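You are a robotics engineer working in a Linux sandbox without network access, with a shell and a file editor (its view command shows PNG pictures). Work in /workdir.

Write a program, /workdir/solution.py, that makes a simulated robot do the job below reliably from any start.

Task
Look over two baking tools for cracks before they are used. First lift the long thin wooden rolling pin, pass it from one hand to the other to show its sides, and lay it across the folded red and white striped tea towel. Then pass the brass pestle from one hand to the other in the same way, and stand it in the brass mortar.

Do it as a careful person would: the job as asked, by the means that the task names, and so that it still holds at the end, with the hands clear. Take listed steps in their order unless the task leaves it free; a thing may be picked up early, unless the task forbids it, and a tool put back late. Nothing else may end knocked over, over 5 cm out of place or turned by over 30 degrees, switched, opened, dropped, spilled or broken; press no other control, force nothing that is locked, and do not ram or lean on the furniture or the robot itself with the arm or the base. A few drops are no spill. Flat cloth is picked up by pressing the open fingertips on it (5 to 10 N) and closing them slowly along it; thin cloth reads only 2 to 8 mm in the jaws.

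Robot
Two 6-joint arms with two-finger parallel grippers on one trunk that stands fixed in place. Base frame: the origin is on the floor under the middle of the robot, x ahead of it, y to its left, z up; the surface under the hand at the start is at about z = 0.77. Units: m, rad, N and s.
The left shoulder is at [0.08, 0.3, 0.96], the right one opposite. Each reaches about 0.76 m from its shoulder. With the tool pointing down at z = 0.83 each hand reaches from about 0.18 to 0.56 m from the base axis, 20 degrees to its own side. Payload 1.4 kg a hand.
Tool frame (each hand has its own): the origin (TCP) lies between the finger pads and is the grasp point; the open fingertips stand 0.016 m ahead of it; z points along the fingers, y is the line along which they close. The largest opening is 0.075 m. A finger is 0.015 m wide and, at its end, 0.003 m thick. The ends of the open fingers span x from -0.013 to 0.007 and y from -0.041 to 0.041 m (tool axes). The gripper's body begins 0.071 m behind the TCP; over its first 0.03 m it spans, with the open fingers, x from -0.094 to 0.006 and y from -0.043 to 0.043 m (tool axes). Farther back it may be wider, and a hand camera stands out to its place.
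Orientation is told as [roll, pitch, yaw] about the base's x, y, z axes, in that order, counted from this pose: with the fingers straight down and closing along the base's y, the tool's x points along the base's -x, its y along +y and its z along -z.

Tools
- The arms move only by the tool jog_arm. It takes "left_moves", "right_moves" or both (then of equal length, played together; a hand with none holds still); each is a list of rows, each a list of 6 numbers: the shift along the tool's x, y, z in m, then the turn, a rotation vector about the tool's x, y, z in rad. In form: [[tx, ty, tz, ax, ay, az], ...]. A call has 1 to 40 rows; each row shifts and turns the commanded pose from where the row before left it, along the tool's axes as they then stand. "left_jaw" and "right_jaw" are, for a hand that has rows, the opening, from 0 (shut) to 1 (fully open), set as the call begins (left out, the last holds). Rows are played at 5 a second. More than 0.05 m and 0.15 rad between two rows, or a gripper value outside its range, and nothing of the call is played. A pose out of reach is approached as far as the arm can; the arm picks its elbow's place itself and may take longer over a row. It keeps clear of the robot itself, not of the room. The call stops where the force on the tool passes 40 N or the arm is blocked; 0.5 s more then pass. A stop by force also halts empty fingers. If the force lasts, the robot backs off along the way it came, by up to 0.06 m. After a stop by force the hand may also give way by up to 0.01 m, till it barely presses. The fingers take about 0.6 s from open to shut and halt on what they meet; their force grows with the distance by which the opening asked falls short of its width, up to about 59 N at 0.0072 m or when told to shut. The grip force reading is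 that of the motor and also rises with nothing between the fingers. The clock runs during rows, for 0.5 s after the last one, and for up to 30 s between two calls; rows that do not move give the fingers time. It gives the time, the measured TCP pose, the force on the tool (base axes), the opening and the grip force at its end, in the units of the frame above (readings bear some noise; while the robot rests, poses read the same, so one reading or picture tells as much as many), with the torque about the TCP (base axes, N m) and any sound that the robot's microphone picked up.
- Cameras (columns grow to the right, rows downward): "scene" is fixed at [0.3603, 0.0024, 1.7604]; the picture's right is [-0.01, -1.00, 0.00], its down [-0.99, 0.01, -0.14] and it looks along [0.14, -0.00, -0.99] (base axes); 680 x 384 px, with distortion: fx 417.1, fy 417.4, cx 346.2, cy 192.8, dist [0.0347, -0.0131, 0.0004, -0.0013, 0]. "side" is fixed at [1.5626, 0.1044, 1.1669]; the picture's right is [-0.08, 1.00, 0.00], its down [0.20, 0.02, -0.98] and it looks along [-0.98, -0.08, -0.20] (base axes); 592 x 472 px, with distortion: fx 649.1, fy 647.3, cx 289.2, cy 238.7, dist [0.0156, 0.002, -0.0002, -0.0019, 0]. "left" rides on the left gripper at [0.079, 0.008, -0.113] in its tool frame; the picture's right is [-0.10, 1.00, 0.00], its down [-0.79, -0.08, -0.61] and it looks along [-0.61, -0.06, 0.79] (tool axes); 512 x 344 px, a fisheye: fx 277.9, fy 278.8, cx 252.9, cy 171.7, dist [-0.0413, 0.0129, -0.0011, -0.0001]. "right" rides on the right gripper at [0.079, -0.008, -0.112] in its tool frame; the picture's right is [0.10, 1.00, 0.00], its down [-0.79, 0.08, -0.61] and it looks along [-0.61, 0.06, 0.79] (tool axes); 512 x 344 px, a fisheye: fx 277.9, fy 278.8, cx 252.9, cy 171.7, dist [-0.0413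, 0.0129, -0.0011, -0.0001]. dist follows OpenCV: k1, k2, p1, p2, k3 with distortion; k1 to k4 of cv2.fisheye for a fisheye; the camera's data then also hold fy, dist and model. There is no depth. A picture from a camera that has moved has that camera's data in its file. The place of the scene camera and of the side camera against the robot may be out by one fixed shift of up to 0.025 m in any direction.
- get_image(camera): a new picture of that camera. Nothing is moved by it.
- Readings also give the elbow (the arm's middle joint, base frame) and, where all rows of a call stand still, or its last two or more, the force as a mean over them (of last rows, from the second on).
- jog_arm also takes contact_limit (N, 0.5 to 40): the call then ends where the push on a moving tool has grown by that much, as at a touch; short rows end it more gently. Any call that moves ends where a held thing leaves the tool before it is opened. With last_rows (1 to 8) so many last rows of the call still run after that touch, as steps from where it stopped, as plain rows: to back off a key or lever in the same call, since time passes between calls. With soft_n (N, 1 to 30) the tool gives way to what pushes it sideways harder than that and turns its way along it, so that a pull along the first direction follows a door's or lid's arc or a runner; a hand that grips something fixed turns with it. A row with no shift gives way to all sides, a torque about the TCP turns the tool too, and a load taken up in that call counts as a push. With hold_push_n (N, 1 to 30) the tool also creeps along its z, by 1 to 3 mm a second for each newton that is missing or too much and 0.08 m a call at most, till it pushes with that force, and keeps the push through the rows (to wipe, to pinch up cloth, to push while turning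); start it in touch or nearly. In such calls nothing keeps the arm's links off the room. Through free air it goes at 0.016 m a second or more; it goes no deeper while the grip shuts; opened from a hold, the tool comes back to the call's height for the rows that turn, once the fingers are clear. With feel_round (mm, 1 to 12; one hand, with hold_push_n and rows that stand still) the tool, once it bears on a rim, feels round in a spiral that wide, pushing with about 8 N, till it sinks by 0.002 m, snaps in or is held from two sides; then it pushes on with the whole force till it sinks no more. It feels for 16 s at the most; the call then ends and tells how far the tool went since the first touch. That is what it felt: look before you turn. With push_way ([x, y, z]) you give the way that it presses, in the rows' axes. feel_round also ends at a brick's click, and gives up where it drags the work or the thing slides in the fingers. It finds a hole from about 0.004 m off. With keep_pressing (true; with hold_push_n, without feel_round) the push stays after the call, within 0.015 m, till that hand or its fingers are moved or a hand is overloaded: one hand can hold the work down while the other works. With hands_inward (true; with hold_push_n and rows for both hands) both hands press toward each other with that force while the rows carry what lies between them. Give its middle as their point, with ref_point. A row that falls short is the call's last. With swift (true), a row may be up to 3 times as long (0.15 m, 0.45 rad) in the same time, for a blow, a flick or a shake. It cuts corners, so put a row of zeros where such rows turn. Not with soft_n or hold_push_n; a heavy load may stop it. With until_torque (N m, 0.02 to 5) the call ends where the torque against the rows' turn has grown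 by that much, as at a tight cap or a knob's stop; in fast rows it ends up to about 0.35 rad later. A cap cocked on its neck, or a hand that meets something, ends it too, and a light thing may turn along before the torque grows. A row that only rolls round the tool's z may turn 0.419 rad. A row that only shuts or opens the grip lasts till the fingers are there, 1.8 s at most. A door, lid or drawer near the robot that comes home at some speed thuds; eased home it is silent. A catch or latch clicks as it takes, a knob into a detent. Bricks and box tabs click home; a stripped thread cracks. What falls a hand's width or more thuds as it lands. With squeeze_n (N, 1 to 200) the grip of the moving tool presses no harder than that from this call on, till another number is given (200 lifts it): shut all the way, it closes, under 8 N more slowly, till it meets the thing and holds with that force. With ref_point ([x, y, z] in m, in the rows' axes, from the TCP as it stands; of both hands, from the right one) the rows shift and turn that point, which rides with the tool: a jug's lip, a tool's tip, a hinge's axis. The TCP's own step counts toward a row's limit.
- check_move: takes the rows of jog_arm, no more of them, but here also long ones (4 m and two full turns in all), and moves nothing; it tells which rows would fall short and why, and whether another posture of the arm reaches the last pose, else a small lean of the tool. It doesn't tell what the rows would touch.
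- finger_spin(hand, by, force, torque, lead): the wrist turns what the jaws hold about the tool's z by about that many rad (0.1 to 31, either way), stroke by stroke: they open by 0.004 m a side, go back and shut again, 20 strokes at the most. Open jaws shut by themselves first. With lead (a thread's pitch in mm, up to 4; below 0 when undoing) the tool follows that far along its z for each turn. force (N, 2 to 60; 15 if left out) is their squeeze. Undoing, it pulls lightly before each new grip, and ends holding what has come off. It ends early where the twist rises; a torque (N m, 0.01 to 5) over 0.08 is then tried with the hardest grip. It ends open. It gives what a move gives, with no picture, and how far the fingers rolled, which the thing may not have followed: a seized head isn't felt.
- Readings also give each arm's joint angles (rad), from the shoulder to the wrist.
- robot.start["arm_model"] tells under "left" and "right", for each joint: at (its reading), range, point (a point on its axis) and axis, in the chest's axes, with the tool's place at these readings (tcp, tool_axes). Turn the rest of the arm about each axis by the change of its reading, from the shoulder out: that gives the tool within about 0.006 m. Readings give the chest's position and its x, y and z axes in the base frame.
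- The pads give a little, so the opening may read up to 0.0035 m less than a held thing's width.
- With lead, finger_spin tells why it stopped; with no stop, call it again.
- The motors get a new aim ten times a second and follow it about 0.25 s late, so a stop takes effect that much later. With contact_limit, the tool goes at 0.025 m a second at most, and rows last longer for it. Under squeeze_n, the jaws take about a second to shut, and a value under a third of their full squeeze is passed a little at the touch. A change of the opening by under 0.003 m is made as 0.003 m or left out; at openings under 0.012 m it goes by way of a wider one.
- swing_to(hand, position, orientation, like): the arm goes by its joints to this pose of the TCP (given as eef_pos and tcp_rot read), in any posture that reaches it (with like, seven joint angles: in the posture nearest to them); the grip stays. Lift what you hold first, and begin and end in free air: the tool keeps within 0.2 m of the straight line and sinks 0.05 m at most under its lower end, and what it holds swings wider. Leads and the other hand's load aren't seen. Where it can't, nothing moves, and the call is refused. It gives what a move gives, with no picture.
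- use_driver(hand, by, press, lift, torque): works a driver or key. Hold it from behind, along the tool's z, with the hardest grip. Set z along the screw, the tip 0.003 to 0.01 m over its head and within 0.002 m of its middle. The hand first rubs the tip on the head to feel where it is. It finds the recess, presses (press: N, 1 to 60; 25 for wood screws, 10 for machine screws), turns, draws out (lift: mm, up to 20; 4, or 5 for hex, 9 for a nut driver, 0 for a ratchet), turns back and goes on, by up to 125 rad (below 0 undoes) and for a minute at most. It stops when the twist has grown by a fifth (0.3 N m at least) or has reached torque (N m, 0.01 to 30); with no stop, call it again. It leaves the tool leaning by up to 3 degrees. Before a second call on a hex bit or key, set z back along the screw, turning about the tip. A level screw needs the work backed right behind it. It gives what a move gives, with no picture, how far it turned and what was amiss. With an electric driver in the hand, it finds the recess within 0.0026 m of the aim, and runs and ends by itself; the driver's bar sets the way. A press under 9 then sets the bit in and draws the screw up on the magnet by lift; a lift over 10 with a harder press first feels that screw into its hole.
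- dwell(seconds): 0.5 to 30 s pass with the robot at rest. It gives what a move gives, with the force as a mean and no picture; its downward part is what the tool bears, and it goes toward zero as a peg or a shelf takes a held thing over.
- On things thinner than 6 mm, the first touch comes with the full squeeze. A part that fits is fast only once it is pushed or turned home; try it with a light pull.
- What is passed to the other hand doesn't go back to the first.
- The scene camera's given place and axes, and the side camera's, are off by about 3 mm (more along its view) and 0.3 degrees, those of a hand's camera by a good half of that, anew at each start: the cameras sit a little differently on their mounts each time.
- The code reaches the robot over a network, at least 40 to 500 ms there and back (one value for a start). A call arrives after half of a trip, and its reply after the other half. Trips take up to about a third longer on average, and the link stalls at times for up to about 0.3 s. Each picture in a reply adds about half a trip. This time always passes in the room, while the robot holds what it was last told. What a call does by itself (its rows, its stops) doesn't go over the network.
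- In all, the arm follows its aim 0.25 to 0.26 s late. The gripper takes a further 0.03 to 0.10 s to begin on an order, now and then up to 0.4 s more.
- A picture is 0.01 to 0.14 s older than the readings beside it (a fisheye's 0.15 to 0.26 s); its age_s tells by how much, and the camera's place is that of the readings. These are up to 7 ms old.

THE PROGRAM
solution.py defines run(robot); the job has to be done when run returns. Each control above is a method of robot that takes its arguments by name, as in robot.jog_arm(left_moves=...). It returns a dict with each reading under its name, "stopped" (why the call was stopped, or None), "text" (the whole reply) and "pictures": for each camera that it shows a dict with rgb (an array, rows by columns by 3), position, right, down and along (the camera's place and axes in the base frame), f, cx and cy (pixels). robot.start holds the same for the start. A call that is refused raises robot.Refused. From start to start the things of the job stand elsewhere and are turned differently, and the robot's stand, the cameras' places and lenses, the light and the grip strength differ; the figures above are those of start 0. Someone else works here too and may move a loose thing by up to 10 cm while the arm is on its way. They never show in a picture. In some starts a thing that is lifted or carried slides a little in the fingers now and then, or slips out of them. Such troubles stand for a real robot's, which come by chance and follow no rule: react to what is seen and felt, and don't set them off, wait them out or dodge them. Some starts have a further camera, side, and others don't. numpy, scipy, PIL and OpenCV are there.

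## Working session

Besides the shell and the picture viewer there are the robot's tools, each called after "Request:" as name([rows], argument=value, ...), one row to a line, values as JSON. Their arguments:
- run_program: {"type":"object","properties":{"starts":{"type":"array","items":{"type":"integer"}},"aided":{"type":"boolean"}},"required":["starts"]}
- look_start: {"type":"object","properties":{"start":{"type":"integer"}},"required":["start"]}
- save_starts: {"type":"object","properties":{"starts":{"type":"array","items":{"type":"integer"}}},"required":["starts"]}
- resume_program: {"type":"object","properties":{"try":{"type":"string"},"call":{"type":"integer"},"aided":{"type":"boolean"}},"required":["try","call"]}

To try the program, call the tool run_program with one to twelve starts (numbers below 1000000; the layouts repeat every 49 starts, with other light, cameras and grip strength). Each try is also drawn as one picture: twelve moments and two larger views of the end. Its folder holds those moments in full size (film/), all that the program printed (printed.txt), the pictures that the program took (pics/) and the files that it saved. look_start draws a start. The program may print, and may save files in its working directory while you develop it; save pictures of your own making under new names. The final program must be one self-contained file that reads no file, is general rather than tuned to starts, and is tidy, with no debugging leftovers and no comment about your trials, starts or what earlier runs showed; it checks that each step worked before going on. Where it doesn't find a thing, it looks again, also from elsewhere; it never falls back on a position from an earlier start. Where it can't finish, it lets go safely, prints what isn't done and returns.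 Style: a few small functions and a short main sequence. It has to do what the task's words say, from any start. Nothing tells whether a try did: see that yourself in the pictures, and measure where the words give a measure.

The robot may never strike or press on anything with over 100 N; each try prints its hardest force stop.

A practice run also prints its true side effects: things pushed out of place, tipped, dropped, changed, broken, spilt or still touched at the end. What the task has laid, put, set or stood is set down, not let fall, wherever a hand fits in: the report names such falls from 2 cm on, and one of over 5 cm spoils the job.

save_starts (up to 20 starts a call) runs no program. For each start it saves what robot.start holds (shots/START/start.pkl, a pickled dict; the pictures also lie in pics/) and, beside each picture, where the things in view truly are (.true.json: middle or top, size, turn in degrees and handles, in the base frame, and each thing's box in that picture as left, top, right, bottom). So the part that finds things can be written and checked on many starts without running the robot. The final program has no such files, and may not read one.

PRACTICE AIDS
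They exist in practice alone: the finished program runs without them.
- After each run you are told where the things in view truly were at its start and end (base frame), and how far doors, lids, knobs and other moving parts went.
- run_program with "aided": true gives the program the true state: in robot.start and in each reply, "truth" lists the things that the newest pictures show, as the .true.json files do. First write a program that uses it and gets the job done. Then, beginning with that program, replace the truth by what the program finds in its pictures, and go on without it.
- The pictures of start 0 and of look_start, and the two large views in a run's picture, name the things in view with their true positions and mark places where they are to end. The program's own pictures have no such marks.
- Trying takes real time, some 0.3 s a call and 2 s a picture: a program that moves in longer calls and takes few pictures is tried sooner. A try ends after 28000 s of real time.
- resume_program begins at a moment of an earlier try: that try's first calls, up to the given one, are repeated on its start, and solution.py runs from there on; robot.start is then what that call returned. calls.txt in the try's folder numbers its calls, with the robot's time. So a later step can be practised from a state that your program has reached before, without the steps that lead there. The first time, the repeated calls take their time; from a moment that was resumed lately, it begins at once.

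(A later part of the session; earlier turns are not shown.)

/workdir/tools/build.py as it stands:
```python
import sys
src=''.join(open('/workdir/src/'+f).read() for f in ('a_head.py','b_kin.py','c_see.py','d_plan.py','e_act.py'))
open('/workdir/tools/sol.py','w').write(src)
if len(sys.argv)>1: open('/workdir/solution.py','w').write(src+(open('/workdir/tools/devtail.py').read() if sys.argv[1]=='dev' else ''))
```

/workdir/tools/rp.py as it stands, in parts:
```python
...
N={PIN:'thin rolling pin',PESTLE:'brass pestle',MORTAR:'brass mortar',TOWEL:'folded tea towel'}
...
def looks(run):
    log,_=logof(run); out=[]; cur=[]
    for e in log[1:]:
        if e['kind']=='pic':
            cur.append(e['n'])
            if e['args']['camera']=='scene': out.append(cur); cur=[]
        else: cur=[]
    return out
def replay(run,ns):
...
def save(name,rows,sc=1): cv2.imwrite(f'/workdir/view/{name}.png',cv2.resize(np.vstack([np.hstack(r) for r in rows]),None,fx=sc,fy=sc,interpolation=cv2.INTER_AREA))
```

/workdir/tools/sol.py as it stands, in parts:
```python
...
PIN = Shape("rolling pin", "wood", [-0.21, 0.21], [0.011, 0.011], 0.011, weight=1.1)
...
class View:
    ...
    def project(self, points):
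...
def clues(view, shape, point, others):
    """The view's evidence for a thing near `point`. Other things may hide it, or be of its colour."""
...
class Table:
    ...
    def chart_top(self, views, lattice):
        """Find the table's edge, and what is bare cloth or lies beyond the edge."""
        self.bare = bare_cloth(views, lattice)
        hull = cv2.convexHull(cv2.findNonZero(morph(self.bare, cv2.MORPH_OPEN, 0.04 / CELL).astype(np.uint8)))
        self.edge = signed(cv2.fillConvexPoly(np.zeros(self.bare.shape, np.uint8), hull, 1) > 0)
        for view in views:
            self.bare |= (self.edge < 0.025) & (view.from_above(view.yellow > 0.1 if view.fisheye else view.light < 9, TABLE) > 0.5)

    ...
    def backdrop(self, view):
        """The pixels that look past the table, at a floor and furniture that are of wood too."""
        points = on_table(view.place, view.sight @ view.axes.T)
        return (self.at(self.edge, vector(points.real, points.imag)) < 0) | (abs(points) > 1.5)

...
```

View /workdir/runs/032_start30041/film.png

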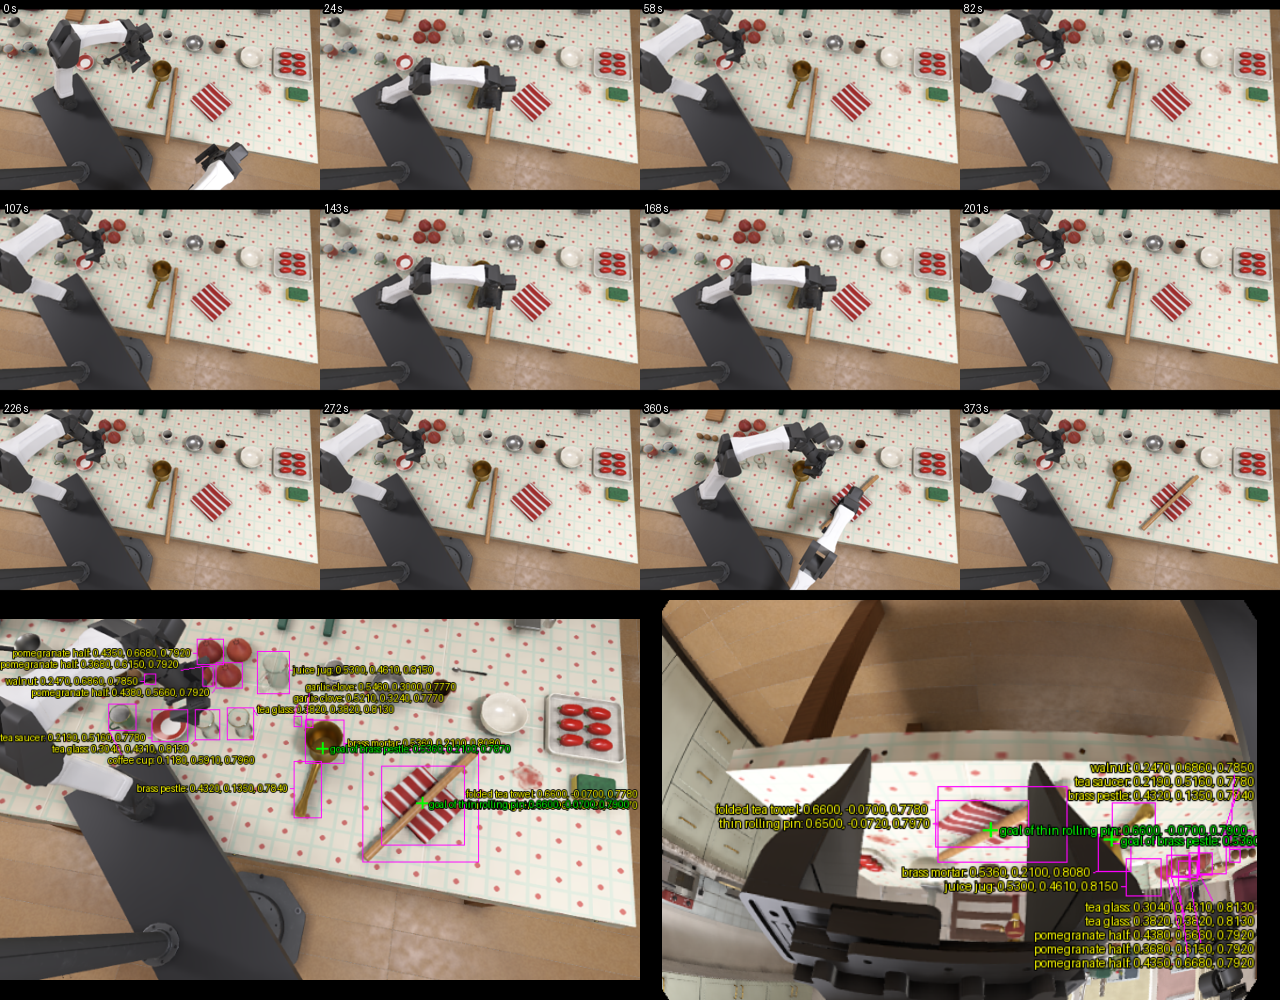

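```bash
cd /workdir && sed -n 255,690p solution.py
```

```text
CELL = 0.0025
GRID = np.stack(np.meshgrid(np.arange(0.1, 1.05, CELL), np.arange(-0.65, 0.6, CELL), indexing="ij"), -1)


def disc(size):
    return cv2.getStructuringElement(cv2.MORPH_ELLIPSE, (int(size) | 1, int(size) | 1))


def morph(image, operation, size):
    return cv2.morphologyEx(image.astype(np.float32), operation, disc(size))


def blur(image, sigma):
    return cv2.GaussianBlur(image.astype(np.float32), (0, 0), sigma)


class View:
    """A picture with its camera, and its colours as log ratios to the cloth's white."""

    def __init__(self, picture):
        self.place = np.array(picture["position"], float)
        self.axes = np.array([picture["right"], picture["down"], picture["along"]], float).T
        self.focal = np.array([picture["f"], picture.get("fy", picture["f"])])
        self.centre = np.array([picture["cx"], picture["cy"]])
        self.lens = np.r_[picture.get("dist", []), np.zeros(5)][:5]
        self.fisheye, self.anchored, self.backdrop = picture.get("model") == "fisheye", True, False
        rgb = blur(picture["rgb"], 0.6) + 6
        pale = (rgb.min(2) > 0.72 * rgb.max(2)) & (rgb.min(2) > 0.5 * np.percentile(rgb, 90))
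        tone = np.log(rgb / np.median(rgb[pale] if pale.any() else rgb.reshape(-1, 3), 0))
        self.red, self.yellow, self.light = tone[..., 0] - tone[..., 1], tone[..., 1] - tone[..., 2], tone[..., 1]
        self.sight = self.unproject(np.indices(rgb.shape[1::-1]).T.astype(float))
        self.hidden = (self.light < -0.7) & (abs(self.red) < 0.2) & (self.yellow < 0.15)

    def bend(self, angle):
        return np.polyval(np.r_[self.lens[3::-1], 1], angle ** 2)

    def project(self, points):
        x, y, z = np.moveaxis((points - self.place) @ self.axes, -1, 0)
        if self.fisheye:
            radius = np.hypot(x, y) + 1e-12
            angle = np.minimum(np.arctan2(radius, z), 1.5)
            return vector(x, y) * (angle * self.bend(angle) / radius)[..., None] * self.focal + self.centre
        k1, k2, p1, p2, k3 = self.lens
        x, y = np.clip([x, y] / np.maximum(z, 1e-3), -1.3, 1.3)
        q = x * x + y * y
        gain = 1 + q * (k1 + q * (k2 + q * k3)) + 2 * (p1 * y + p2 * x)
        return vector(x * gain + p2 * q, y * gain + p1 * q) * self.focal + self.centre

    def unproject(self, pixels):
        """Rays in the camera's axes."""
        plane = (pixels - self.centre) / self.focal
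        if self.fisheye:
            angle = radius = length(plane) + 1e-12
            for _ in range(4):
                angle = radius / self.bend(angle)
            return np.dstack([plane * (np.sin(angle) / radius)[..., None], np.cos(angle)])
        plane = cv2.undistortPoints(plane.reshape(-1, 1, 2), np.eye(3), self.lens).reshape(plane.shape)
        return unit(vector(plane[..., 0], plane[..., 1], 1.0))

    def carry(self, pivot, shift, turn):
        self.place, self.axes = pivot + shift + turn @ (self.place - pivot), turn @ self.axes

    def covered(self, balls):
        """The pixels that look at any of the balls."""
        towards = (balls[:, :3] - self.place) @ self.axes
        clear = length(towards) > balls[:, 3] + 0.03
        tangent = np.sqrt(length(towards[clear]) ** 2 - balls[clear, 3] ** 2)
        return (self.sight.astype(np.float32) @ (towards[clear].T / tangent).astype(np.float32) > 1).any(-1)

    def from_above(self, image, z):
        """The image laid onto GRID at height z; zero where the camera does not see it well."""
        points = vector(GRID[..., 0], GRID[..., 1], z)
        uv = self.project(points).astype(np.float32)
        steep = length(points - self.place) < 3 * (self.place[2] - z)
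        return cv2.remap(image.astype(np.float32), uv[..., 0], uv[..., 1], cv2.INTER_LINEAR) * steep

    def evidence(self, colour, scale=0.0, slender=False):
        """+1 where the colour shows, -1 where it does not, 0 where the view is blocked. Streaks of
        glare tell nothing either, nor do wide patches and the backdrop if the thing is slender.
        `scale` is in px/m."""
        hue = self.red / np.maximum(self.yellow, 0.01)
        wood = ramp(self.yellow, 0.06, 0.2) * ramp(hue, 0.6, 0.75) * ramp(hue, 1.9, 1.4)
        brass = ramp(self.yellow, 0.1, 0.3) * ramp(hue, -0.15, 0.0) * ramp(hue, 0.7, 0.55)
        red = ramp(self.red - np.maximum(self.yellow, 0), 0.12, 0.27)
        match, blocked = {"wood": wood, "brass": brass, "red": red}[colour], self.hidden
        if colour == "brass":
            match = morph(match, cv2.MORPH_CLOSE, 7 if self.fisheye else 3)
            blocked = blocked | (self.light > 0.35) | binary_fill_holes(match > 0.5)
        if colour == "red":
            blocked = blocked | (np.maximum(wood, brass) > 0.5)
        blocked = (blocked | (morph(match > 0.5, cv2.MORPH_CLOSE, 0.011 * scale) > 0)) & (match < 0.5)
        if slender:
            blocked |= (morph(match > 0.5, cv2.MORPH_OPEN, 0.047 * scale) > 0) | (self.backdrop & (match > 0.5))
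        fringe = (morph(match > 0.5, cv2.MORPH_DILATE, 0.012 * scale) > 0) & (match < 0.5)
        return ((2 * match - 1) * ~blocked * (1 - 0.6 * fringe)).astype(np.float32)


def on_table(place, rays):
    """Where rays meet the table, as complex numbers."""
    points = place + rays * ((TABLE - place[..., 2:]) / np.minimum(rays[..., 2:], -0.02))
    return points[..., 0] + 1j * points[..., 1]


# ---------------------------------------------------------------- the tablecloth

def dot_rays(view):
    """Rays to the red dots of the tablecloth."""
    bump = morph(blur(view.red - 0.6 * np.maximum(view.yellow, 0), 0.5), cv2.MORPH_TOPHAT, 41 if view.fisheye else 13)
    count, labels, boxes, _ = cv2.connectedComponentsWithStats((bump > 0.25).astype(np.uint8))
    dots = []
    for label, (x, y, w, h, area) in enumerate(boxes):
        if not 6 <= area <= 1500 or min(x, y, bump.shape[1] - x - w, bump.shape[0] - y - h) == 0:
            continue
        box = np.s_[y:y + h, x:x + w]
        rays, weights = view.sight[box][labels[box] == label] @ view.axes.T, bump[box][labels[box] == label] - 0.2
        points = on_table(view.place, rays)
        narrow, wide = 4 * np.sqrt(abs(np.linalg.eigvalsh(np.cov(points.real, points.imag))))
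        if rays[:, 2].max() < -0.12 and narrow > 0.007 and wide < min(0.026, 2.2 * narrow):
            dots.append(unit(weights @ rays))
    return np.reshape(dots, (-1, 3))


def find_lattice(view):
    """Step and origin (complex numbers) of the square lattice of dots, or None."""
    dots = on_table(view.place, dot_rays(view))
    if len(dots) < 20:
        return None
    points, middle = vector(dots.real, dots.imag), dots.mean()
    gaps, nearest = cKDTree(points).query(points, 5)
    steps, pitch = (dots[nearest[:, 1:]] - dots[:, None]).ravel(), np.median(gaps[:, 1:3])
    step = pitch * np.exp(0.25j * np.angle(np.sum(steps[abs(abs(steps) / pitch - 1) < 0.1] ** 4)))
    cells = (dots[np.argsort(abs(dots - middle))[:25]] - middle) / step
    phase = np.angle(np.exp(2j * np.pi * vector(cells.real, cells.imag)).sum(0)) / (2 * np.pi)
    origin = middle + step * complex(*phase)
    for reach in (0.25, 0.4, 0.8):
        cells = (dots - origin) / step
        good = (abs(cells - np.round(cells)) < 0.1) & (abs(dots - origin) < reach)
        if good.sum() < 6:
            return None
        step, origin = np.linalg.lstsq(vector(np.round(cells[good]), 1), dots[good], rcond=None)[0]
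    return step, origin


def register(view, lattice, pivot, play):
    """The shift and the turn about `pivot` that put the view's dots on the lattice, with their
    covariance, or None. `play` is the shift's likely size; a large one needs many dots."""
    step, origin = lattice
    rays = dot_rays(view)
    rays = rays[abs(on_table(view.place, rays) - complex(*view.place[:2])) < 0.6]
    if len(rays) < 8:
        return None

    def cast(x):
        R = spin(x[..., 3:])
        place, turned = (pivot + x[..., :3] + apply(R, view.place - pivot))[..., None, :], rays @ back(R)
        return place, turned, (on_table(place, turned) - origin) / step

    def misses(x, cells):
        place, turned, _ = cast(x)
        nodes = np.round(cells) * step + origin
        return (unit(vector(nodes.real, nodes.imag, TABLE) - place) - turned) * view.focal[0]

    tries = np.random.default_rng(0).normal(size=(8000, 6)) * [0, 0, 0.4, 3.5, 3.5, 5] * play
    cells = cast(tries)[2]
    waves = np.exp(2j * np.pi * np.stack([cells.real, cells.imag])) @ rays[:, 2] / rays[:, 2].sum()
    slips = [1, 1j] @ np.angle(waves) / (2 * np.pi) * step
    best = np.argmax(abs(waves).sum(0) - 0.02 * abs(slips / play) ** 2)
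    x = tries[best] - [slips[best].real, slips[best].imag, 0, 0, 0, 0]
    for _ in range(3):
        whole = np.round(complex(*x[:2]) / step) * step
        x[:2] -= whole.real, whole.imag
        cells = cast(x)[2]
        result = least_squares(lambda y: np.r_[misses(y, cells).ravel(), y / play / [1, 1, 0.7, 8, 8, 8]],
                               x, loss="cauchy", f_scale=1.5, x_scale=0.01)
        x = result.x
    if (length(misses(x, cast(x)[2])) < 1.5).sum() < max(8, 0.6 * len(rays), 6.5 * length(x[:3]) / play):
        return None
    return x[:3], spin(x[3:]), np.linalg.inv(result.jac.T @ result.jac)


def bare_cloth(views, lattice):
    """The cells of GRID in which some view shows the cloth's pattern."""
    cells = (GRID[..., 0] + 1j * GRID[..., 1] - lattice[1]) / lattice[0]
    label = (cells.real % 1 * 24).astype(int) % 24 * 24 + (cells.imag % 1 * 24).astype(int) % 24
    plain = [view.from_above((abs(view.yellow) < 0.12) & ~view.hidden, TABLE) > 0.9 for view in views]

    def detail(maps):
        return np.dstack([(layer - blur(layer, 3)).clip(-0.05, 0.05) for layer in maps])

    def common(one, other):
        return blur((one * other).sum(-1), 3) + 1e-4

    maps = [[view.from_above(layer, TABLE) for layer in (view.red, 0.4 * view.light)] for view in views]
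    pattern = detail([labelled_median(layer[plain[0]], label[plain[0]], np.arange(24 * 24))[label] for layer in maps[0]])
    alike = [common(seen, pattern) > 0.7 * np.sqrt(common(seen, seen) * common(pattern, pattern)) for seen in map(detail, maps)]
    return np.logical_and(alike, plain).any(0)


# ---------------------------------------------------------------- finding things

RESTING = np.array([0.02, 0.02, 0.001, 0.004, 0.004, 0.2])
STANDING = np.array([0.01, 0.01, 0.003, 0.2, 0.2, 0.2])
HELD = np.array([0.008, 0.003, 0.008, 0.025, 0.1, 0.025])
SEEN = 0.25


def depth_inside(shape, middle, axis, place, rays):
    """How far (m) each ray passes inside the outline of a turned thing."""
    s, r = np.array(shape.s)[:, None], np.array(shape.r)[:, None]
    offset, cos = middle - place, rays @ axis
    sin = np.sqrt(np.maximum(1 - cos ** 2, 1e-6))
    aside = abs(rays @ np.cross(axis, offset)) / sin
    along = (cos * (rays @ offset) - axis @ offset) / sin
    body = np.minimum(np.interp(along / sin, shape.s, shape.r) - aside, s[-1] * sin - abs(along))
    squash = r * np.maximum(abs(cos), 0.02)
    x, y = aside / r, (along - s * sin) / squash
    size = np.hypot(x, y)
    return np.maximum(body, ((1 - size) * size / (np.hypot(x / r, y / squash) + 1e-9)).max(0))


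def clues(view, shape, point, others):
    """The view's evidence for a thing near `point`. Other things may hide it, or be of its colour."""
    distance = np.clip(length(point - view.place), 0.1, 0.2 if view.fisheye else None)
    evidence = view.evidence(shape.colour, view.focal[0] / distance, shape is PIN)
    for other, pose in others.items():
        if other not in (shape, TOWEL):
            near = view.covered(np.r_[pose[0], other.s[-1] + 0.03][None]) & ((evidence < 0) | (other.colour == shape.colour))
            evidence[near] *= depth_inside(other, *pose, view.place, view.sight[near] @ view.axes.T) < -0.003
    return evidence


def sighting(view, evidence, shape, pose):
    """The camera's place, rays near the thing's expected outline, the evidence of each, and their
    spacing at the thing."""
    near, stride = view.covered(rod_balls(shape, pose) + [0, 0, 0, 0.03]) & (evidence != 0), 1 + view.fisheye
    if view.fisheye:
        near[::2] = near[:, ::2] = False
    return view.place, view.sight[near] @ view.axes.T, evidence[near], stride * length(pose[0] - view.place) / view.focal[0]


def fit(shape, pose, spread, views, others, axes=np.eye(3)):
    """Fit a thing's outline to the views, from `pose`. `spread` holds the likely shifts along and
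    turns about `axes`. Returns the pose and its merit: about 1 for each view that shows all of it."""
    def moved(x):
        return pose[0] + axes @ (x * spread)[:3], spin(axes @ (x * spread)[3:]) @ pose[1]

    x, maps = np.zeros(6), [clues(view, shape, pose[0], others) for view in views]
    for soft in (0.006, 0.003, 0.0):
        seen = [sighting(view, evidence, shape, moved(x)) for view, evidence in zip(views, maps)]

        def misfit(y):
            trial = moved(y)
            return np.concatenate([(np.tanh(depth_inside(shape, *trial, place, rays) / max(soft, min(spacing, 0.003))) - shows)
                                   * min(spacing / 0.006, 0.4) for place, rays, shows, spacing in seen] + [y])

        x = least_squares(misfit, x, max_nfev=10, ftol=1e-4, xtol=1e-3).x
    inside = np.concatenate([shows[depth_inside(shape, *moved(x), place, rays) > 0] * spacing ** 2
                             for place, rays, shows, spacing in seen])
    return moved(x), np.minimum(inside, 2.5 * inside).sum() / (4 * np.mean(shape.r) * shape.s[-1])


def likeliest(shape, poses, doubts, views, others):
    """The one of many poses that lies on most of the thing's colour, less its doubt."""
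    ring = np.array([[s, 0.6 * r * y, 0.6 * r * z, 0] for s, _, _, r in rod_balls(shape, (0 * UP, AHEAD))
                     for y, z in ((-1, 0), (1, 0), (0, -1), (0, 1))])
    points, point = placed(ring, poses[0], frame(poses[1], UP + 1e-3 * LEFT))[..., :3], poses[0][np.argmin(doubts)]
    scores = sum(cv2.remap(clues(view, shape, point, others), view.project(points).astype(np.float32), None, cv2.INTER_LINEAR)
                 for view in views)
    best = np.argmax(scores.mean(1) - doubts)
    return poses[0][best], poses[1][best]


def search(evidence, shape, headings, bonus=0.0):
    """Best (score, place, heading) for a thing's footprint in a map over GRID."""
    offsets = np.arange(-int(1.5 * shape.s[-1] / CELL) - 4, int(1.5 * shape.s[-1] / CELL) + 5) * CELL
    best = (-np.inf,)
    for heading in headings:
        cells = (offsets[:, None] + 1j * offsets) * np.exp(-1j * heading)
        stencil = abs(cells) < 0.045 if shape is MORTAR else abs(cells.imag) < np.interp(cells.real, shape.s, shape.r, 0, 0)
        score = cv2.filter2D(evidence, -1, stencil.astype(np.float32) / stencil.sum(), borderType=cv2.BORDER_CONSTANT) + bonus
        if score.max() > best[0]:
            best = score.max(), GRID[np.unravel_index(score.argmax(), score.shape)], heading
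    return best


def find_towel(views, before):
    """The pose of the striped square, or None. Later views only fill in what the earlier ones
    do not show, and the pose from before stands unless another fits clearly better."""
    total = np.zeros(GRID.shape[:2], np.float32)
    for view in views:
        evidence = view.from_above(view.evidence("red"), TOWEL_TOP)
        stripes = morph(evidence, cv2.MORPH_CLOSE, 0.022 / CELL)
        striped = morph((stripes > 0.5) & (evidence < 0), cv2.MORPH_DILATE, 0.05 / CELL)
        total += np.where(stripes > 0, stripes * striped, stripes * (0.3 if view.fisheye else 1)) * (1 - abs(total))
    distance = 0.0 if before is None else length(GRID - before[0][:2])
    score, place, heading = search(total, TOWEL, np.radians(np.arange(0, 90, 5)), -ramp(distance, 0.13, 0.5))
    if before is not None and total[on_towel(vector(GRID[..., 0], GRID[..., 1], TABLE), before)].mean() > max(score - 0.1, 0.05):
        return before
    return (np.r_[place, TABLE + TOWEL.height], level(heading)) if score > 0.5 else None


def on_towel(point, towel, margin=0.0):
    return abs((point - towel[0]) @ frame(towel[1], UP))[..., :2].max(-1) < TOWEL.s[-1] - margin


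def find_resting(shape, view, views, others, top):
    """Fits to the views of the mortar or a lying rod, at the likeliest place in one of them."""
    z, stride = TABLE + shape.height, {PIN: 2, PESTLE: 5, MORTAR: 180}[shape]
    evidence = view.from_above(view.evidence(shape.colour, view.focal[0] / (view.place[2] - z), shape is not MORTAR), z)
    score, place, heading = search(evidence, shape, np.radians(np.arange(0, 180, stride)), top - 1.0)
    middle = np.r_[place, z]
    if shape is not MORTAR and TOWEL in others and on_towel(middle, others[TOWEL]):
        middle += (view.place - middle) * (TOWEL_TOP - TABLE) / (view.place[2] - z)
    guesses = {MORTAR: [UP], PIN: [level(heading)], PESTLE: [level(heading), -level(heading)]}[shape]
    return [fit(shape, (middle, axis), RESTING, views, others) for axis in guesses if score > 0.2]


def find_standing(views, others):
    """The best fit of the pestle in the mortar, upright or leaning on the rim."""
    foot = np.r_[others[MORTAR][0][:2], MORTAR_FLOOR]
    lean, heading = (part.ravel() for part in np.meshgrid(np.arange(0, 1, 0.1), np.radians(np.arange(0, 360, 6))))
    axes = unit(UP + lean[:, None] * level(heading))
    guess = likeliest(PESTLE, (foot + PESTLE.s[-1] * axes, axes), 0.1 * lean, views, others)
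    pose, merit = fit(PESTLE, guess, STANDING, views, others)
    return pose, 1.5 * merit * (length(pose[0] + PESTLE.s[0] * pose[1] - foot) < 0.035)


def between_pads(grip):
    """The nearest grip that the pads allow."""
    middle, axis = grip[0] * [1, 0, 1], unit(grip[1] * [1, 0, 1])
    aside = middle - (middle @ axis) * axis
    return middle - aside * (1 - 0.008 / max(length(aside), 0.008)), axis


def find_held(shape, grip, tool, views, others):
    """The grip as it is seen, or None: the rod may have slid or swung between the pads."""
    lean, slid = (part.ravel() for part in np.meshgrid(np.arange(-100, 101) * 0.015, np.arange(-4, 5) * 0.01))
    middle, axis = between_pads(grip)
    grips = apply(about(1, lean), middle + slid[:, None] * axis), apply(about(1, lean), axis)
    in_the_way = apart(rod_balls(shape, grips), np.array(COVER[5]) / 1000).min(1) < -0.005
    guess = likeliest(shape, carried(grips, tool), 0.3 * abs(lean) ** 0.5 + 3 * abs(slid) + in_the_way, views, others)
    kept, found = (fit(shape, pose, HELD, views, others, tool[1]) for pose in (carried((middle, axis), tool), guess))
    pose, merit = found if found[1] > kept[1] + 0.15 else kept
    return in_hand(pose, tool) if merit > SEEN else None


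def locate(shape, views, others, before, top):
    """The pose of a thing that rests on the cells `top`, or None. Its pose before is preferred a little."""
    if shape is TOWEL:
        return find_towel(views, before)
    fits = []
    if before is not None:
        pose, merit = fit(shape, before, RESTING, views, others)
        fits.append((pose, merit + 0.2 * (length(pose[0] - before[0]) < 0.015)))
    if shape is PESTLE and MORTAR in others:
        fits.append(find_standing(views, others))
    for view in views:
        fits += find_resting(shape, view, views, others, top)
        if any(merit > 0.8 for _, merit in fits):
            break
    pose, merit = max(fits, key=lambda found: found[1], default=(None, 0.0))
    return pose if merit > SEEN else None


# ---------------------------------------------------------------- planning

TRUNK = [([0.08, 0, 0.868], [0.12, 0.42, 0.028]), ([0, 0, 1.2], [0.06, 0.06, 0.5])]
OPENING, BLOCKED, ARM_BALLS, NEARBY = 0.05, 1000.0, 10, 0.35
MARGINS = np.array([0.3, 0.3, 0.12, 0.3, 0.3, 0.3])
FINGERTIPS = np.array([[x, y * (OPENING / 2 + 0.003), 0.017, 0] for x in (-0.008, 0.007) for y in (-1, 1)])


def signed(mask):
    return (distance_transform_edt(mask) - distance_transform_edt(~mask)) * CELL


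class Table:
    """The things of the job where they rest, and maps of the table top and the clutter on it."""

    def __init__(self):
        self.poses = {}
        self.clutter, self.edge, self.bare = np.full((3, *GRID.shape[:2]), -0.01)

    def chart_top(self, views, lattice):
        """Find the table's edge, and what is bare cloth or lies beyond the edge."""
        self.bare = bare_cloth(views, lattice)
        hull = cv2.convexHull(cv2.findNonZero(morph(self.bare, cv2.MORPH_OPEN, 0.04 / CELL).astype(np.uint8)))
        self.edge = signed(cv2.fillConvexPoly(np.zeros(self.bare.shape, np.uint8), hull, 1) > 0)
        for view in views:
            self.bare |= (self.edge < 0.025) & (view.from_above(view.yellow > 0.1 if view.fisheye else view.light < 9, TABLE) > 0.5)

    def chart_clutter(self, eye):
        """Whatever is neither bare nor, as seen from `eye`, a known thing counts as clutter."""
        free, points = self.bare.copy(), vector(GRID[..., 0], GRID[..., 1], TABLE)
        for shape, pose in self.poses.items():
            for z in (0.0, shape.height, 2 * pose[0][2] - 2 * TABLE):
                free |= self.distance(shape, points + (eye - points) * z / (eye[2] - TABLE)) < 0.022
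        self.clutter = signed(morph(free, cv2.MORPH_CLOSE, 0.015 / CELL) > 0) - 0.008

    def backdrop(self, view):
        """The pixels that look past the table, at a floor and furniture that are of wood too."""
        points = on_table(view.place, view.sight @ view.axes.T)
        return (self.at(self.edge, vector(points.real, points.imag)) < 0) | (abs(points) > 1.5)

    def without(self, shape):
        rest = copy(self)
        rest.poses = {other: pose for other, pose in self.poses.items() if other is not shape}
        return rest

    @staticmethod
    def at(chart, points):
        cell = ((points[..., :2] - GRID[0, 0]) / CELL).round().astype(int).clip(0, np.array(chart.shape) - 1)
        return chart[cell[..., 0], cell[..., 1]]

    def distance(self, shape, points, wall=1.0):
        middle, axis = self.poses[shape]
        along, across, third = np.moveaxis((points - middle) @ frame(axis, UP + 1e-3 * AHEAD), -1, 0)
        if shape is TOWEL:
            return outside(abs(along) - shape.s[-1], abs(across) - shape.r[0], abs(third) - shape.height)
        radial = np.hypot(across, third) - np.interp(along, shape.s, shape.r)
        return outside(np.maximum(radial, -radial - wall), abs(along) - shape.s[-1])

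    def room(self, balls):
        """The gap between each ball and the table, whatever is on it and the robot's trunk.
        Clutter is only roughly known, so it never quite bars the way."""
        points = balls[..., :3]
        clutter = outside(self.at(self.clutter, points), points[..., 2] - CLUTTER_TOP)
        gaps = [points[..., 2] - TABLE, np.maximum(clutter, balls[..., 3] - 0.004)]
        gaps += [outside(*np.moveaxis(abs(points - middle) - half, -1, 0)) for middle, half in TRUNK]
        gaps += [self.distance(shape, points, 0.007 if shape is MORTAR else 1.0) for shape in self.poses]
        return np.minimum.reduce(gaps) - balls[..., 3]

    def hazard(self, points):
        """How bad a place it is to hold something over: near the edge, or near other things."""
        below = points * [1, 1, 0] + TABLE * UP
        gaps = [self.at(self.clutter, below)] + [self.distance(shape, below) for shape in self.poses if shape is not TOWEL]
```

```bash
cd /workdir && export OMP_NUM_THREADS=1 && python tools/build.py dev && cat tools/ev.py tools/rp.py
```

```text
# ev.py shape run:n1,n2,n3 ... : pictures with their evidence, the prior (red) and the fit (green)
import sys; sys.path.insert(0,'/workdir/tools')
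from rp import *
import sol
fits=[]; _fit=sol.fit
def fit(*a):
    r=_fit(*a); fits.append(r); return r
sol.fit=fit
sh={'pin':PIN,'pes':PESTLE,'mor':MORTAR,'tow':TOWEL}[sys.argv[1]]; rows=[]
for g in sys.argv[2:]:
    run,last=g.split(':'); ns=[l for l in looks(run) if l[-1]==int(last)][0]
    w,views,truth=replay(run,ns); h=w.holder(); P=w.table.poses; fits.clear()
    if h and h.load[0] is sh: prior=carried(h.load[1],h.tool()); find_held(*h.load,h.tool(),[v for v in views if v.anchored],P); best=fits[-1]
    else:
        prior=P.pop(sh,None); locate(sh,[v for v in views if v.anchored],P,prior,1.0); best=max(fits,key=lambda f:f[1])
    print(g,[round(f[1],2) for f in fits],best[0][0]*1000,truth[N[sh]]['centre']); row=[]
    for v in views:
        t=best[0][0]; ev=clues(v,sh,t,P)
        a=v.rgb[...,::-1].copy(); b=cv2.cvtColor(((ev+1)*127).astype(np.uint8),cv2.COLOR_GRAY2BGR)
        for pose,col in ((prior,(0,0,255)),(best[0],(0,255,0))):
            if pose is None: continue
            m=(depth_inside(sh,*pose,v.place,v.sight.reshape(-1,3)@v.axes.T)>0).reshape(a.shape[:2]).astype(np.uint8)
            b[m>cv2.erode(m,np.ones((3,3)))]=col
        c=v.project(t); W,H=(384,258) if v.fisheye else (192,129)
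        x=int(np.clip(c[0]-W/2,0,a.shape[1]-W)); y=int(np.clip(c[1]-H/2,0,a.shape[0]-H))
        a,b=[cv2.resize(i[y:y+H,x:x+W],(384,258),interpolation=cv2.INTER_CUBIC) for i in (a,b)]
        cv2.putText(a,g[4:],(4,16),0,0.6,(0,255,0),2); row.append(np.vstack([a,b]))
    rows.append(row+[0*row[0]]*(3-len(row)))
save('out',rows,1 if len(rows)<3 else 0.85)
# replay helpers: rebuild the views of a logged look
import sys,pickle; sys.path.insert(0,'/workdir/tools')
from sol import *
np.set_printoptions(precision=1,suppress=True,linewidth=200)
SH={s.name:s for s in (PIN,PESTLE,MORTAR,TOWEL)}
N={PIN:'thin rolling pin',PESTLE:'brass pestle',MORTAR:'brass mortar',TOWEL:'folded tea towel'}
class R: pass
_c={}
def logof(run):
    if run not in _c:
        _c.clear(); log=pickle.load(open(f'/workdir/runs/{run}/log.pkl','rb')); r=R(); r.start=log[0]['reply']; _c[run]=log,Work(r)
    return _c[run]
def looks(run):
    log,_=logof(run); out=[]; cur=[]
    for e in log[1:]:
        if e['kind']=='pic':
            cur.append(e['n'])
            if e['args']['camera']=='scene': out.append(cur); cur=[]
        else: cur=[]
    return out
def replay(run,ns):
    log,w=logof(run); views=[]; truth={}
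    for n in ns:
        e=[x for x in log if x.get('n')==n][0]
        for a,q,g,er,ld in zip(w.arms,e['joints'],e['gap'],e['err'],e['load']):
            a.joints,a.gap,a.error,a.load=q,g,er,ld and (SH[ld[0]],ld[1]); a.fixes=a.fixes[:1]
        learn=Arm.learn; Arm.learn=lambda *a: None
        views.append(w.view(e['args']['camera'],e['reply'])); views[-1].rgb=e['reply']['pictures'][e['args']['camera']]['rgb']; Arm.learn=learn
        w.table.poses={SH[k]:v for k,v in e['poses'].items()}
        t=e['reply'].get('truth') or []
        for x in (t['things'] if isinstance(t,dict) else t): truth[x['name']]=x
    return w,views[::-1],truth
def top(v,z=TABLE): return np.dstack([v.from_above(v.rgb[...,k],z) for k in (2,1,0)])[::-1,::-1].astype(np.uint8)
def grey(m): return cv2.cvtColor(((m.clip(-1,1)+1)*127).astype(np.uint8)[::-1,::-1],cv2.COLOR_GRAY2BGR)
def save(name,rows,sc=1): cv2.imwrite(f'/workdir/view/{name}.png',cv2.resize(np.vstack([np.hstack(r) for r in rows]),None,fx=sc,fy=sc,interpolation=cv2.INTER_AREA))
```

Request:
run_program(starts=[30041], aided=true)

```text
start 30041: the program ran to its end; ended at 303 s after 115 calls; force stops 0; side effects: none; picture: runs/033_start30041/film.png
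truly, at the start (base frame, m): thin rolling pin middle [0.48, 0.039, 0.781], turned -133.0 degrees; folded tea towel middle [0.66, -0.07, 0.778], turned -173.0 degrees; brass pestle middle [0.432, 0.135, 0.784], turned 135.0 degrees; brass mortar middle [0.536, 0.21, 0.808], turned 135.0 degrees; tea glass middle [0.382, 0.382, 0.813], turned 135.0 degrees; garlic clove middle [0.521, 0.324, 0.777], turned -105.0 degrees; tea glass middle [0.304, 0.431, 0.813], turned 135.0 degrees; garlic clove middle [0.546, 0.3, 0.777], turned -125.0 degrees; garlic clove middle [0.571, 0.276, 0.777], turned -145.0 degrees; juice jug middle [0.53, 0.461, 0.815], turned -165.0 degrees; pomegranate half middle [0.438, 0.566, 0.792], turned 135.0 degrees; tea saucer middle [0.219, 0.516, 0.778], turned 169.0 degrees; ground coffee pot middle [0.693, 0.382, 0.795], turned -45.0 degrees; pomegranate half middle [0.368, 0.615, 0.792], turned 135.0 degrees; pomegranate half middle [0.509, 0.622, 0.792], turned 135.0 degrees; pomegranate half middle [0.435, 0.668, 0.792], turned 135.0 degrees
truly, at the end (base frame, m): thin rolling pin middle [0.655, -0.068, 0.797], turned -173.0 degrees; folded tea towel middle [0.66, -0.07, 0.778], turned -173.0 degrees; brass pestle middle [0.531, 0.211, 0.865], turned 56.0 degrees; brass mortar middle [0.536, 0.21, 0.808], turned 135.0 degrees; tea glass middle [0.304, 0.431, 0.813], turned 135.0 degrees; tea glass middle [0.382, 0.382, 0.813], turned 135.0 degrees; tea saucer middle [0.219, 0.516, 0.778], turned 169.0 degrees; pomegranate half middle [0.438, 0.566, 0.792], turned 135.0 degrees; pomegranate half middle [0.368, 0.615, 0.792], turned 135.0 degrees; juice jug middle [0.53, 0.461, 0.815], turned -165.0 degrees; garlic clove middle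 [0.521, 0.324, 0.777], turned -105.0 degrees; coffee cup middle [0.118, 0.591, 0.796], turned -165.0 degrees; garlic clove middle [0.546, 0.3, 0.777], turned -125.0 degrees; walnut middle [0.247, 0.686, 0.785], turned -150.0 degrees; pomegranate half middle [0.435, 0.668, 0.792], turned 135.0 degrees; garlic clove middle [0.571, 0.276, 0.777], turned -145.0 degrees
[10] Trouble: the rolling pin is no longer where it was
[18] Trouble: the rolling pin is no longer where it was
[26] Trouble: the rolling pin is no longer where it was
[34] Trouble: the rolling pin is no longer where it was
calls 115 time 301.7 cpu 99
```

```bash
cd /workdir && export OMP_NUM_THREADS=1 && grep -v "plan_route\|plan_" runs/033_start30041/dev.txt | cut -c1-260 | sed -n 1,45p; python - <<'E'
import sys; sys.path.insert(0,'tools')
from rp import *
import sol
run='033_start30041'
w,views,truth=replay(run,looks(run)[0])
w.table.chart_top(views,w.lattice)
rows=[]
for ns in looks(run)[:2]:
    w,views,truth=replay(run,ns); row=[]
    for v in views[:2]:
        v.backdrop=w.table.backdrop(v)
        t=np.array(truth[N[PIN]]['centre'])
        ev=clues(v,PIN,t,{k:p for k,p in w.table.poses.items()})
        a=v.rgb[...,::-1].copy(); b=cv2.cvtColor(((ev+1)*127).astype(np.uint8),cv2.COLOR_GRAY2BGR)
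        c=v.project(t); W,H=(512,344) if v.fisheye else (256,172)
        x=int(np.clip(c[0]-W/2,0,a.shape[1]-W)); y=int(np.clip(c[1]-H/2,0,a.shape[0]-H))
        a,b=[cv2.resize(i[y:y+H,x:x+W],(384,258),interpolation=cv2.INTER_CUBIC) for i in (a,b)]
        row+= [a,b]
    rows.append(row)
save('out',rows)
E
```

```text
[  0   0.0] register [24.9 -5.8 -0.2][0.7 1.2 1.8]
[  0   0.0] register [-0.2  0.7  0.9][-1.1 -1.6  2.4]
[  1   3.3] slide left miss[ 0.7  0.7 -1.1][ 0.   0.1 -0. ] F[ 0.1 -0.6 -1.7]
[  3   9.0] slide right miss[-0.6 -1.2 -0.7][ 0.1  0.3 -0.1] F[-0.2  0.  -2.6]
[  5  12.0] register [-2.6 -3.9 -1. ][-0.4  0.  -0.1]
[  6  12.0] register none
[  7  12.0] fit pes m0.17
[  7  12.0] find mor[556 205 808] err[0.  0.  0.2] tilt0 | tea[678 -75 778]h5 s0.0 err[-2.6  0.3  0.5] tilt0 | rol[501  33 781]h48 s0.0 err[ 1.  -0.4 -0.3] tilt0 | pes[454 130 784]h38 s-0.0 err[ 1.7  0.5 -0.4] tilt91
[  9  23.8] register [-4.   2.8 -0.9][ 1.1 -0.4  0.1]
[ 10  23.8] fit rol m0.58
[ 10  23.8] fit rol m0.84
[ 10  23.8] find rol[407 -70 781]h47 s0.0 err[ -93.2 -103.8    0.4] tilt0
[ 10  23.8] Trouble: the rolling pin is no longer where it was
[ 13  32.4] register [-0.2 -3.4  1.4][-0.3 -0.6 -0.3]
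[ 14  32.4] register none
[ 15  32.4] fit pes m0.19
[ 15  32.4] find mor[557 205 808] err[0.5 0.4 0.1] tilt0 | tea[678 -75 778]h5 s0.0 err[-2.6  0.3  0.5] tilt0 | rol[501  33 781]h48 s0.0 err[ 0.9 -0.5 -0.2] tilt0 | pes[454 130 784]h38 s-0.1 err[ 1.8  0.4 -0.4] tilt91
[ 17  45.0] register [-1.9  2.6 -1.8][ 0.9 -0.4  0.1]
[ 18  45.0] fit rol m0.59
[ 18  45.0] fit rol m0.57
[ 18  45.0] find rol[407 -70 781]h47 s0.0 err[ -93.4 -103.8    0.4] tilt0
[ 18  45.0] Trouble: the rolling pin is no longer where it was
[ 21  57.0] register [ 0.2 -2.9  1.5][-0.3 -0.6 -0.3]
[ 22  57.0] register none
[ 23  57.0] fit pes m0.20
[ 23  57.0] find mor[557 205 808] err[0.5 0.4 0. ] tilt0 | tea[678 -75 778]h5 s0.0 err[-2.6  0.3  0.5] tilt0 | rol[501  33 781]h48 s0.0 err[ 1.  -0.5 -0.2] tilt0 | pes[454 130 784]h38 s-0.1 err[ 1.7  0.4 -0.5] tilt91
[ 25  69.0] register [-1.2  2.4 -1.2][ 0.8 -0.4  0.1]
[ 26  69.0] fit rol m0.59
[ 26  69.0] find rol[407 -70 781]h47 s0.0 err[ -93.2 -103.7    0.4] tilt0
[ 26  69.0] Trouble: the rolling pin is no longer where it was
[ 29  78.0] register [ 0.1 -2.7  1.7][-0.3 -0.6 -0.3]
[ 30  78.0] register none
[ 31  78.0] fit rol m0.81
[ 31  78.0] fit pes m0.19
[ 31  78.0] find mor[557 205 808] err[ 0.5  0.4 -0. ] tilt0 | tea[678 -75 778]h5 s0.0 err[-2.6  0.3  0.5] tilt0 | rol[501  33 781]h48 s0.0 err[ 1.  -0.4 -0.2] tilt0 | pes[454 130 784]h38 s-0.1 err[ 1.8  0.4 -0.4] tilt91
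[ 33  90.0] register [-1.4  2.1 -1.3][ 0.8 -0.4  0.1]
[ 34  90.0] fit rol m0.59
[ 34  90.0] fit rol m0.57
[ 34  90.0] find rol[406 -71 781]h47 s0.0 err[ -94.6 -105.1    0.5] tilt0
[ 34  90.0] Trouble: the rolling pin is no longer where it was
[ 37 101.4] register [-0.  -2.3  1.4][-0.3 -0.6 -0.2]
[ 38 101.4] register none
[ 39 101.4] fit pes m0.20
[ 39 101.4] find mor[557 205 808] err[0.5 0.3 0. ] tilt0 | tea[678 -75 778]h5 s0.0 err[-2.6  0.3  0.5] tilt0 | rol[501  33 781]h48 s0.0 err[ 0.9 -0.5 -0.1] tilt0 | pes[454 130 784]h38 s-0.2 err[ 1.6  0.4 -0.5] tilt91
[ 41 113.9] register [-1.1  1.9 -1.2][ 0.8 -0.4  0.1]
```

View /workdir/view/out.png

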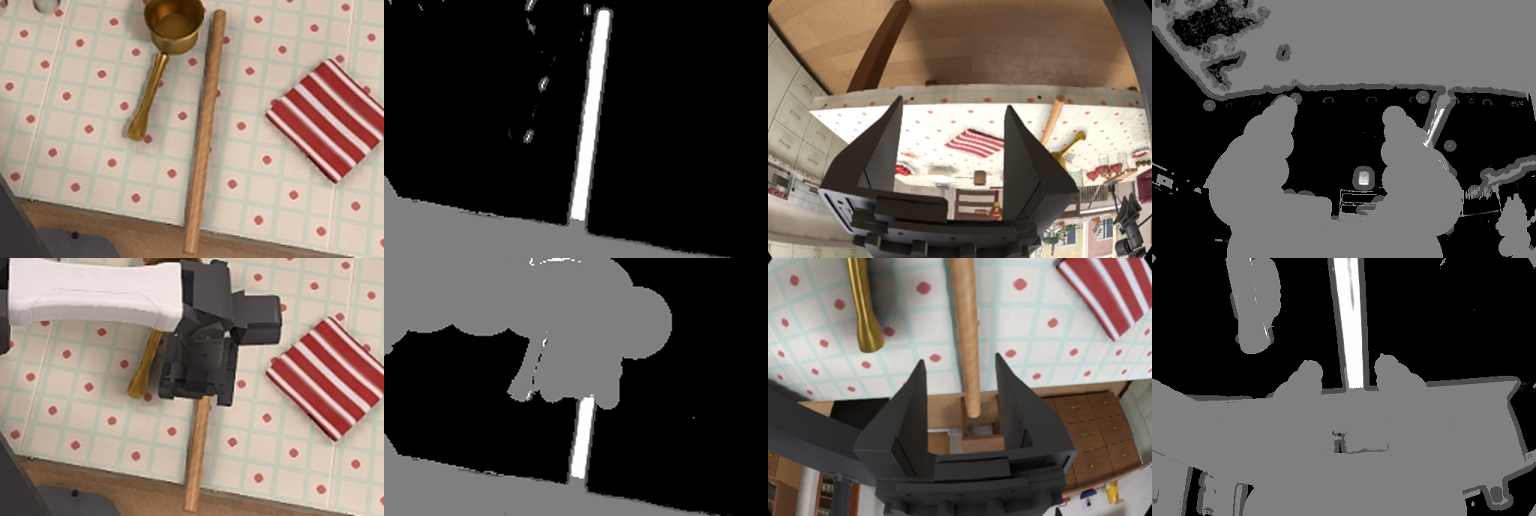

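```bash
cd /workdir && cat tools/t_back.py; echo ------; cat tools/t_first.py; echo ------; cat tools/t_shots.py; ls runs | sed 's/_start.*//' | sort | uniq -c | tr '\n' ' '; ls runs/*/log.pkl | wc -l; df -h /workdir | tail -1
```

```text
# t_back.py globs : resting and held pin, with and without the backdrop mask
import sys,pickle,glob,time; sys.path.insert(0,'/workdir/tools')
from rp import *
import sol
fits=[]; _fit=sol.fit
def fit(*a):
    r=_fit(*a); fits.append(r); return r
sol.fit=fit
for f in sorted(sum([glob.glob(f'/workdir/runs/{g}/log.pkl') for g in sys.argv[1:]],[])):
    run=f.split('/')[-2]; ref=None; o=run; good=None
    for k,ns in enumerate(looks(run)[:7]):
        w,views,t=replay(run,ns); av=[v for v in views if v.anchored]; P=dict(w.table.poses)
        if k==0:
            w.table.chart_top(av,w.lattice); P[MORTAR]=locate(MORTAR,av,{},None,1.0); ref=(P[MORTAR][0]-t[N[MORTAR]]['centre'])*[1,1,0]
        if N[PIN] not in t: continue
        h=w.holder()
        if h and h.load[0] is not PIN: break
        o+=' | '+('H' if h else 'R')
        for mask in (0,1):
            for v in av: v.backdrop=w.table.backdrop(v) if mask else False
            fits.clear()
            if h: g=find_held(*h.load,h.tool(),av,P); p=g and carried(g,h.tool())
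            else: p=locate(PIN,av,P,good if k==1 else P.get(PIN),w.table.edge>-0.02)
            if k==0 and mask: good=p
            if p is None: o+=' NONE'; continue
            d=p[0]-ref-t[N[PIN]]['centre']; al=d@p[1]; m=[m for q,m in fits if length(q[0]-p[0])<1e-6][0]
            o+=f" {abs(al)*1000:.0f}/{length(d-al*p[1])*1000:.0f}m{m:.1f}"
    print(o,flush=True)
------
# t_first.py globs : the first survey of each logged run, from scratch
import sys,pickle,glob,time; sys.path.insert(0,'/workdir/tools')
from rp import *
import sol
for f in sorted(sum([glob.glob(f'/workdir/runs/{g}/log.pkl') for g in sys.argv[1:]],[])):
    run=f.split('/')[-2]; log=pickle.load(open(f,'rb')); r=R(); r.start=log[0]['reply']; w=Work(r); views=[]; t={}
    for e in [e for e in log[1:] if e['kind']=='pic'][:3]:
        for a,q,g in zip(w.arms,e['joints'],e['gap']): a.joints,a.gap=q,g
        views.append(w.view(e['args']['camera'],e['reply'])); tt=e['reply'].get('truth') or []
        for x in (tt['things'] if isinstance(tt,dict) else tt): t[x['name']]=x
    views=[v for v in views if v.anchored][::-1]; t0=time.time()
    w.table.chart_top(views,w.lattice); miss=w.find(views,[TOWEL,MORTAR,PIN,PESTLE]); w.table.chart_clutter(views[0].place); P=w.table.poses
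    ref=(P[MORTAR][0]-t[N[MORTAR]]['centre'])*[1,1,0]
    print(run,len(views),[s.name for s in miss],*[f"{s.name[:3]} e{length(P[s][0]-ref-t[N[s]]['centre'])*1000:.0f} edge{w.table.at(w.table.edge,P[s][0])*1000:.0f}" for s in P],f'{time.time()-t0:.1f}s',flush=True)
------
import sys,pickle,glob,json; sys.path.insert(0,'/workdir/tools')
from rp import *
import sol
fits=[]; _fit=sol.fit
def fit(*a):
    r=_fit(*a); fits.append(r); return r
sol.fit=fit
for n in sys.argv[1:]:
    st=pickle.load(open(f'/workdir/shots/{n}/start.pkl','rb')); t={}
    for f in glob.glob(f'/workdir/shots/{n}/pics/*.true.json'):
        d=json.load(open(f))
        for x in (d['things'] if isinstance(d,dict) else d): t[x['name']]=x
    r=R(); r.start=st; w=Work(r); views=[v for v in [w.view(c,st) for c in ('scene','left','right')] if v.anchored]
    w.table.chart_top(views,w.lattice); o=f"{n} v{len(views)} p{abs(w.lattice[0])*1000:.1f}"; ref=None; bad=False
    for s in (MORTAR,TOWEL,PIN,PESTLE):
        fits.clear(); miss=w.find(views,[s])
        if miss or N[s] not in t: o+=f" | {s.name[:3]} none"; bad=True; continue
        p=w.table.poses[s]
        if ref is None: ref=(p[0]-t[N[s]]['centre'])*[1,1,0]; o+=f" ref{ref[:2]*1000}"
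        e=length(p[0]-ref-t[N[s]]['centre'])*1000; m=max([f[1] for f in fits],default=9)
        o+=f" | {s.name[:3]} e{e:.0f} m{m:.2f}"; bad|=e>(14 if s is TOWEL else 7) or m<0.55
    print(o,'BAD'*int(bad),flush=True)
      2 004       2 005       1 006       1 007       1 008       1 009       6 010       5 011       6 012       8 013      12 014       3 015       8 016       2 017       2 018      12 019      12 020      12 021      12 025      12 026       2 027      12 028       4 029      12 030       2 031      12 032       1 033 129
/dev/vda        252G   10G   72G  13% /
```

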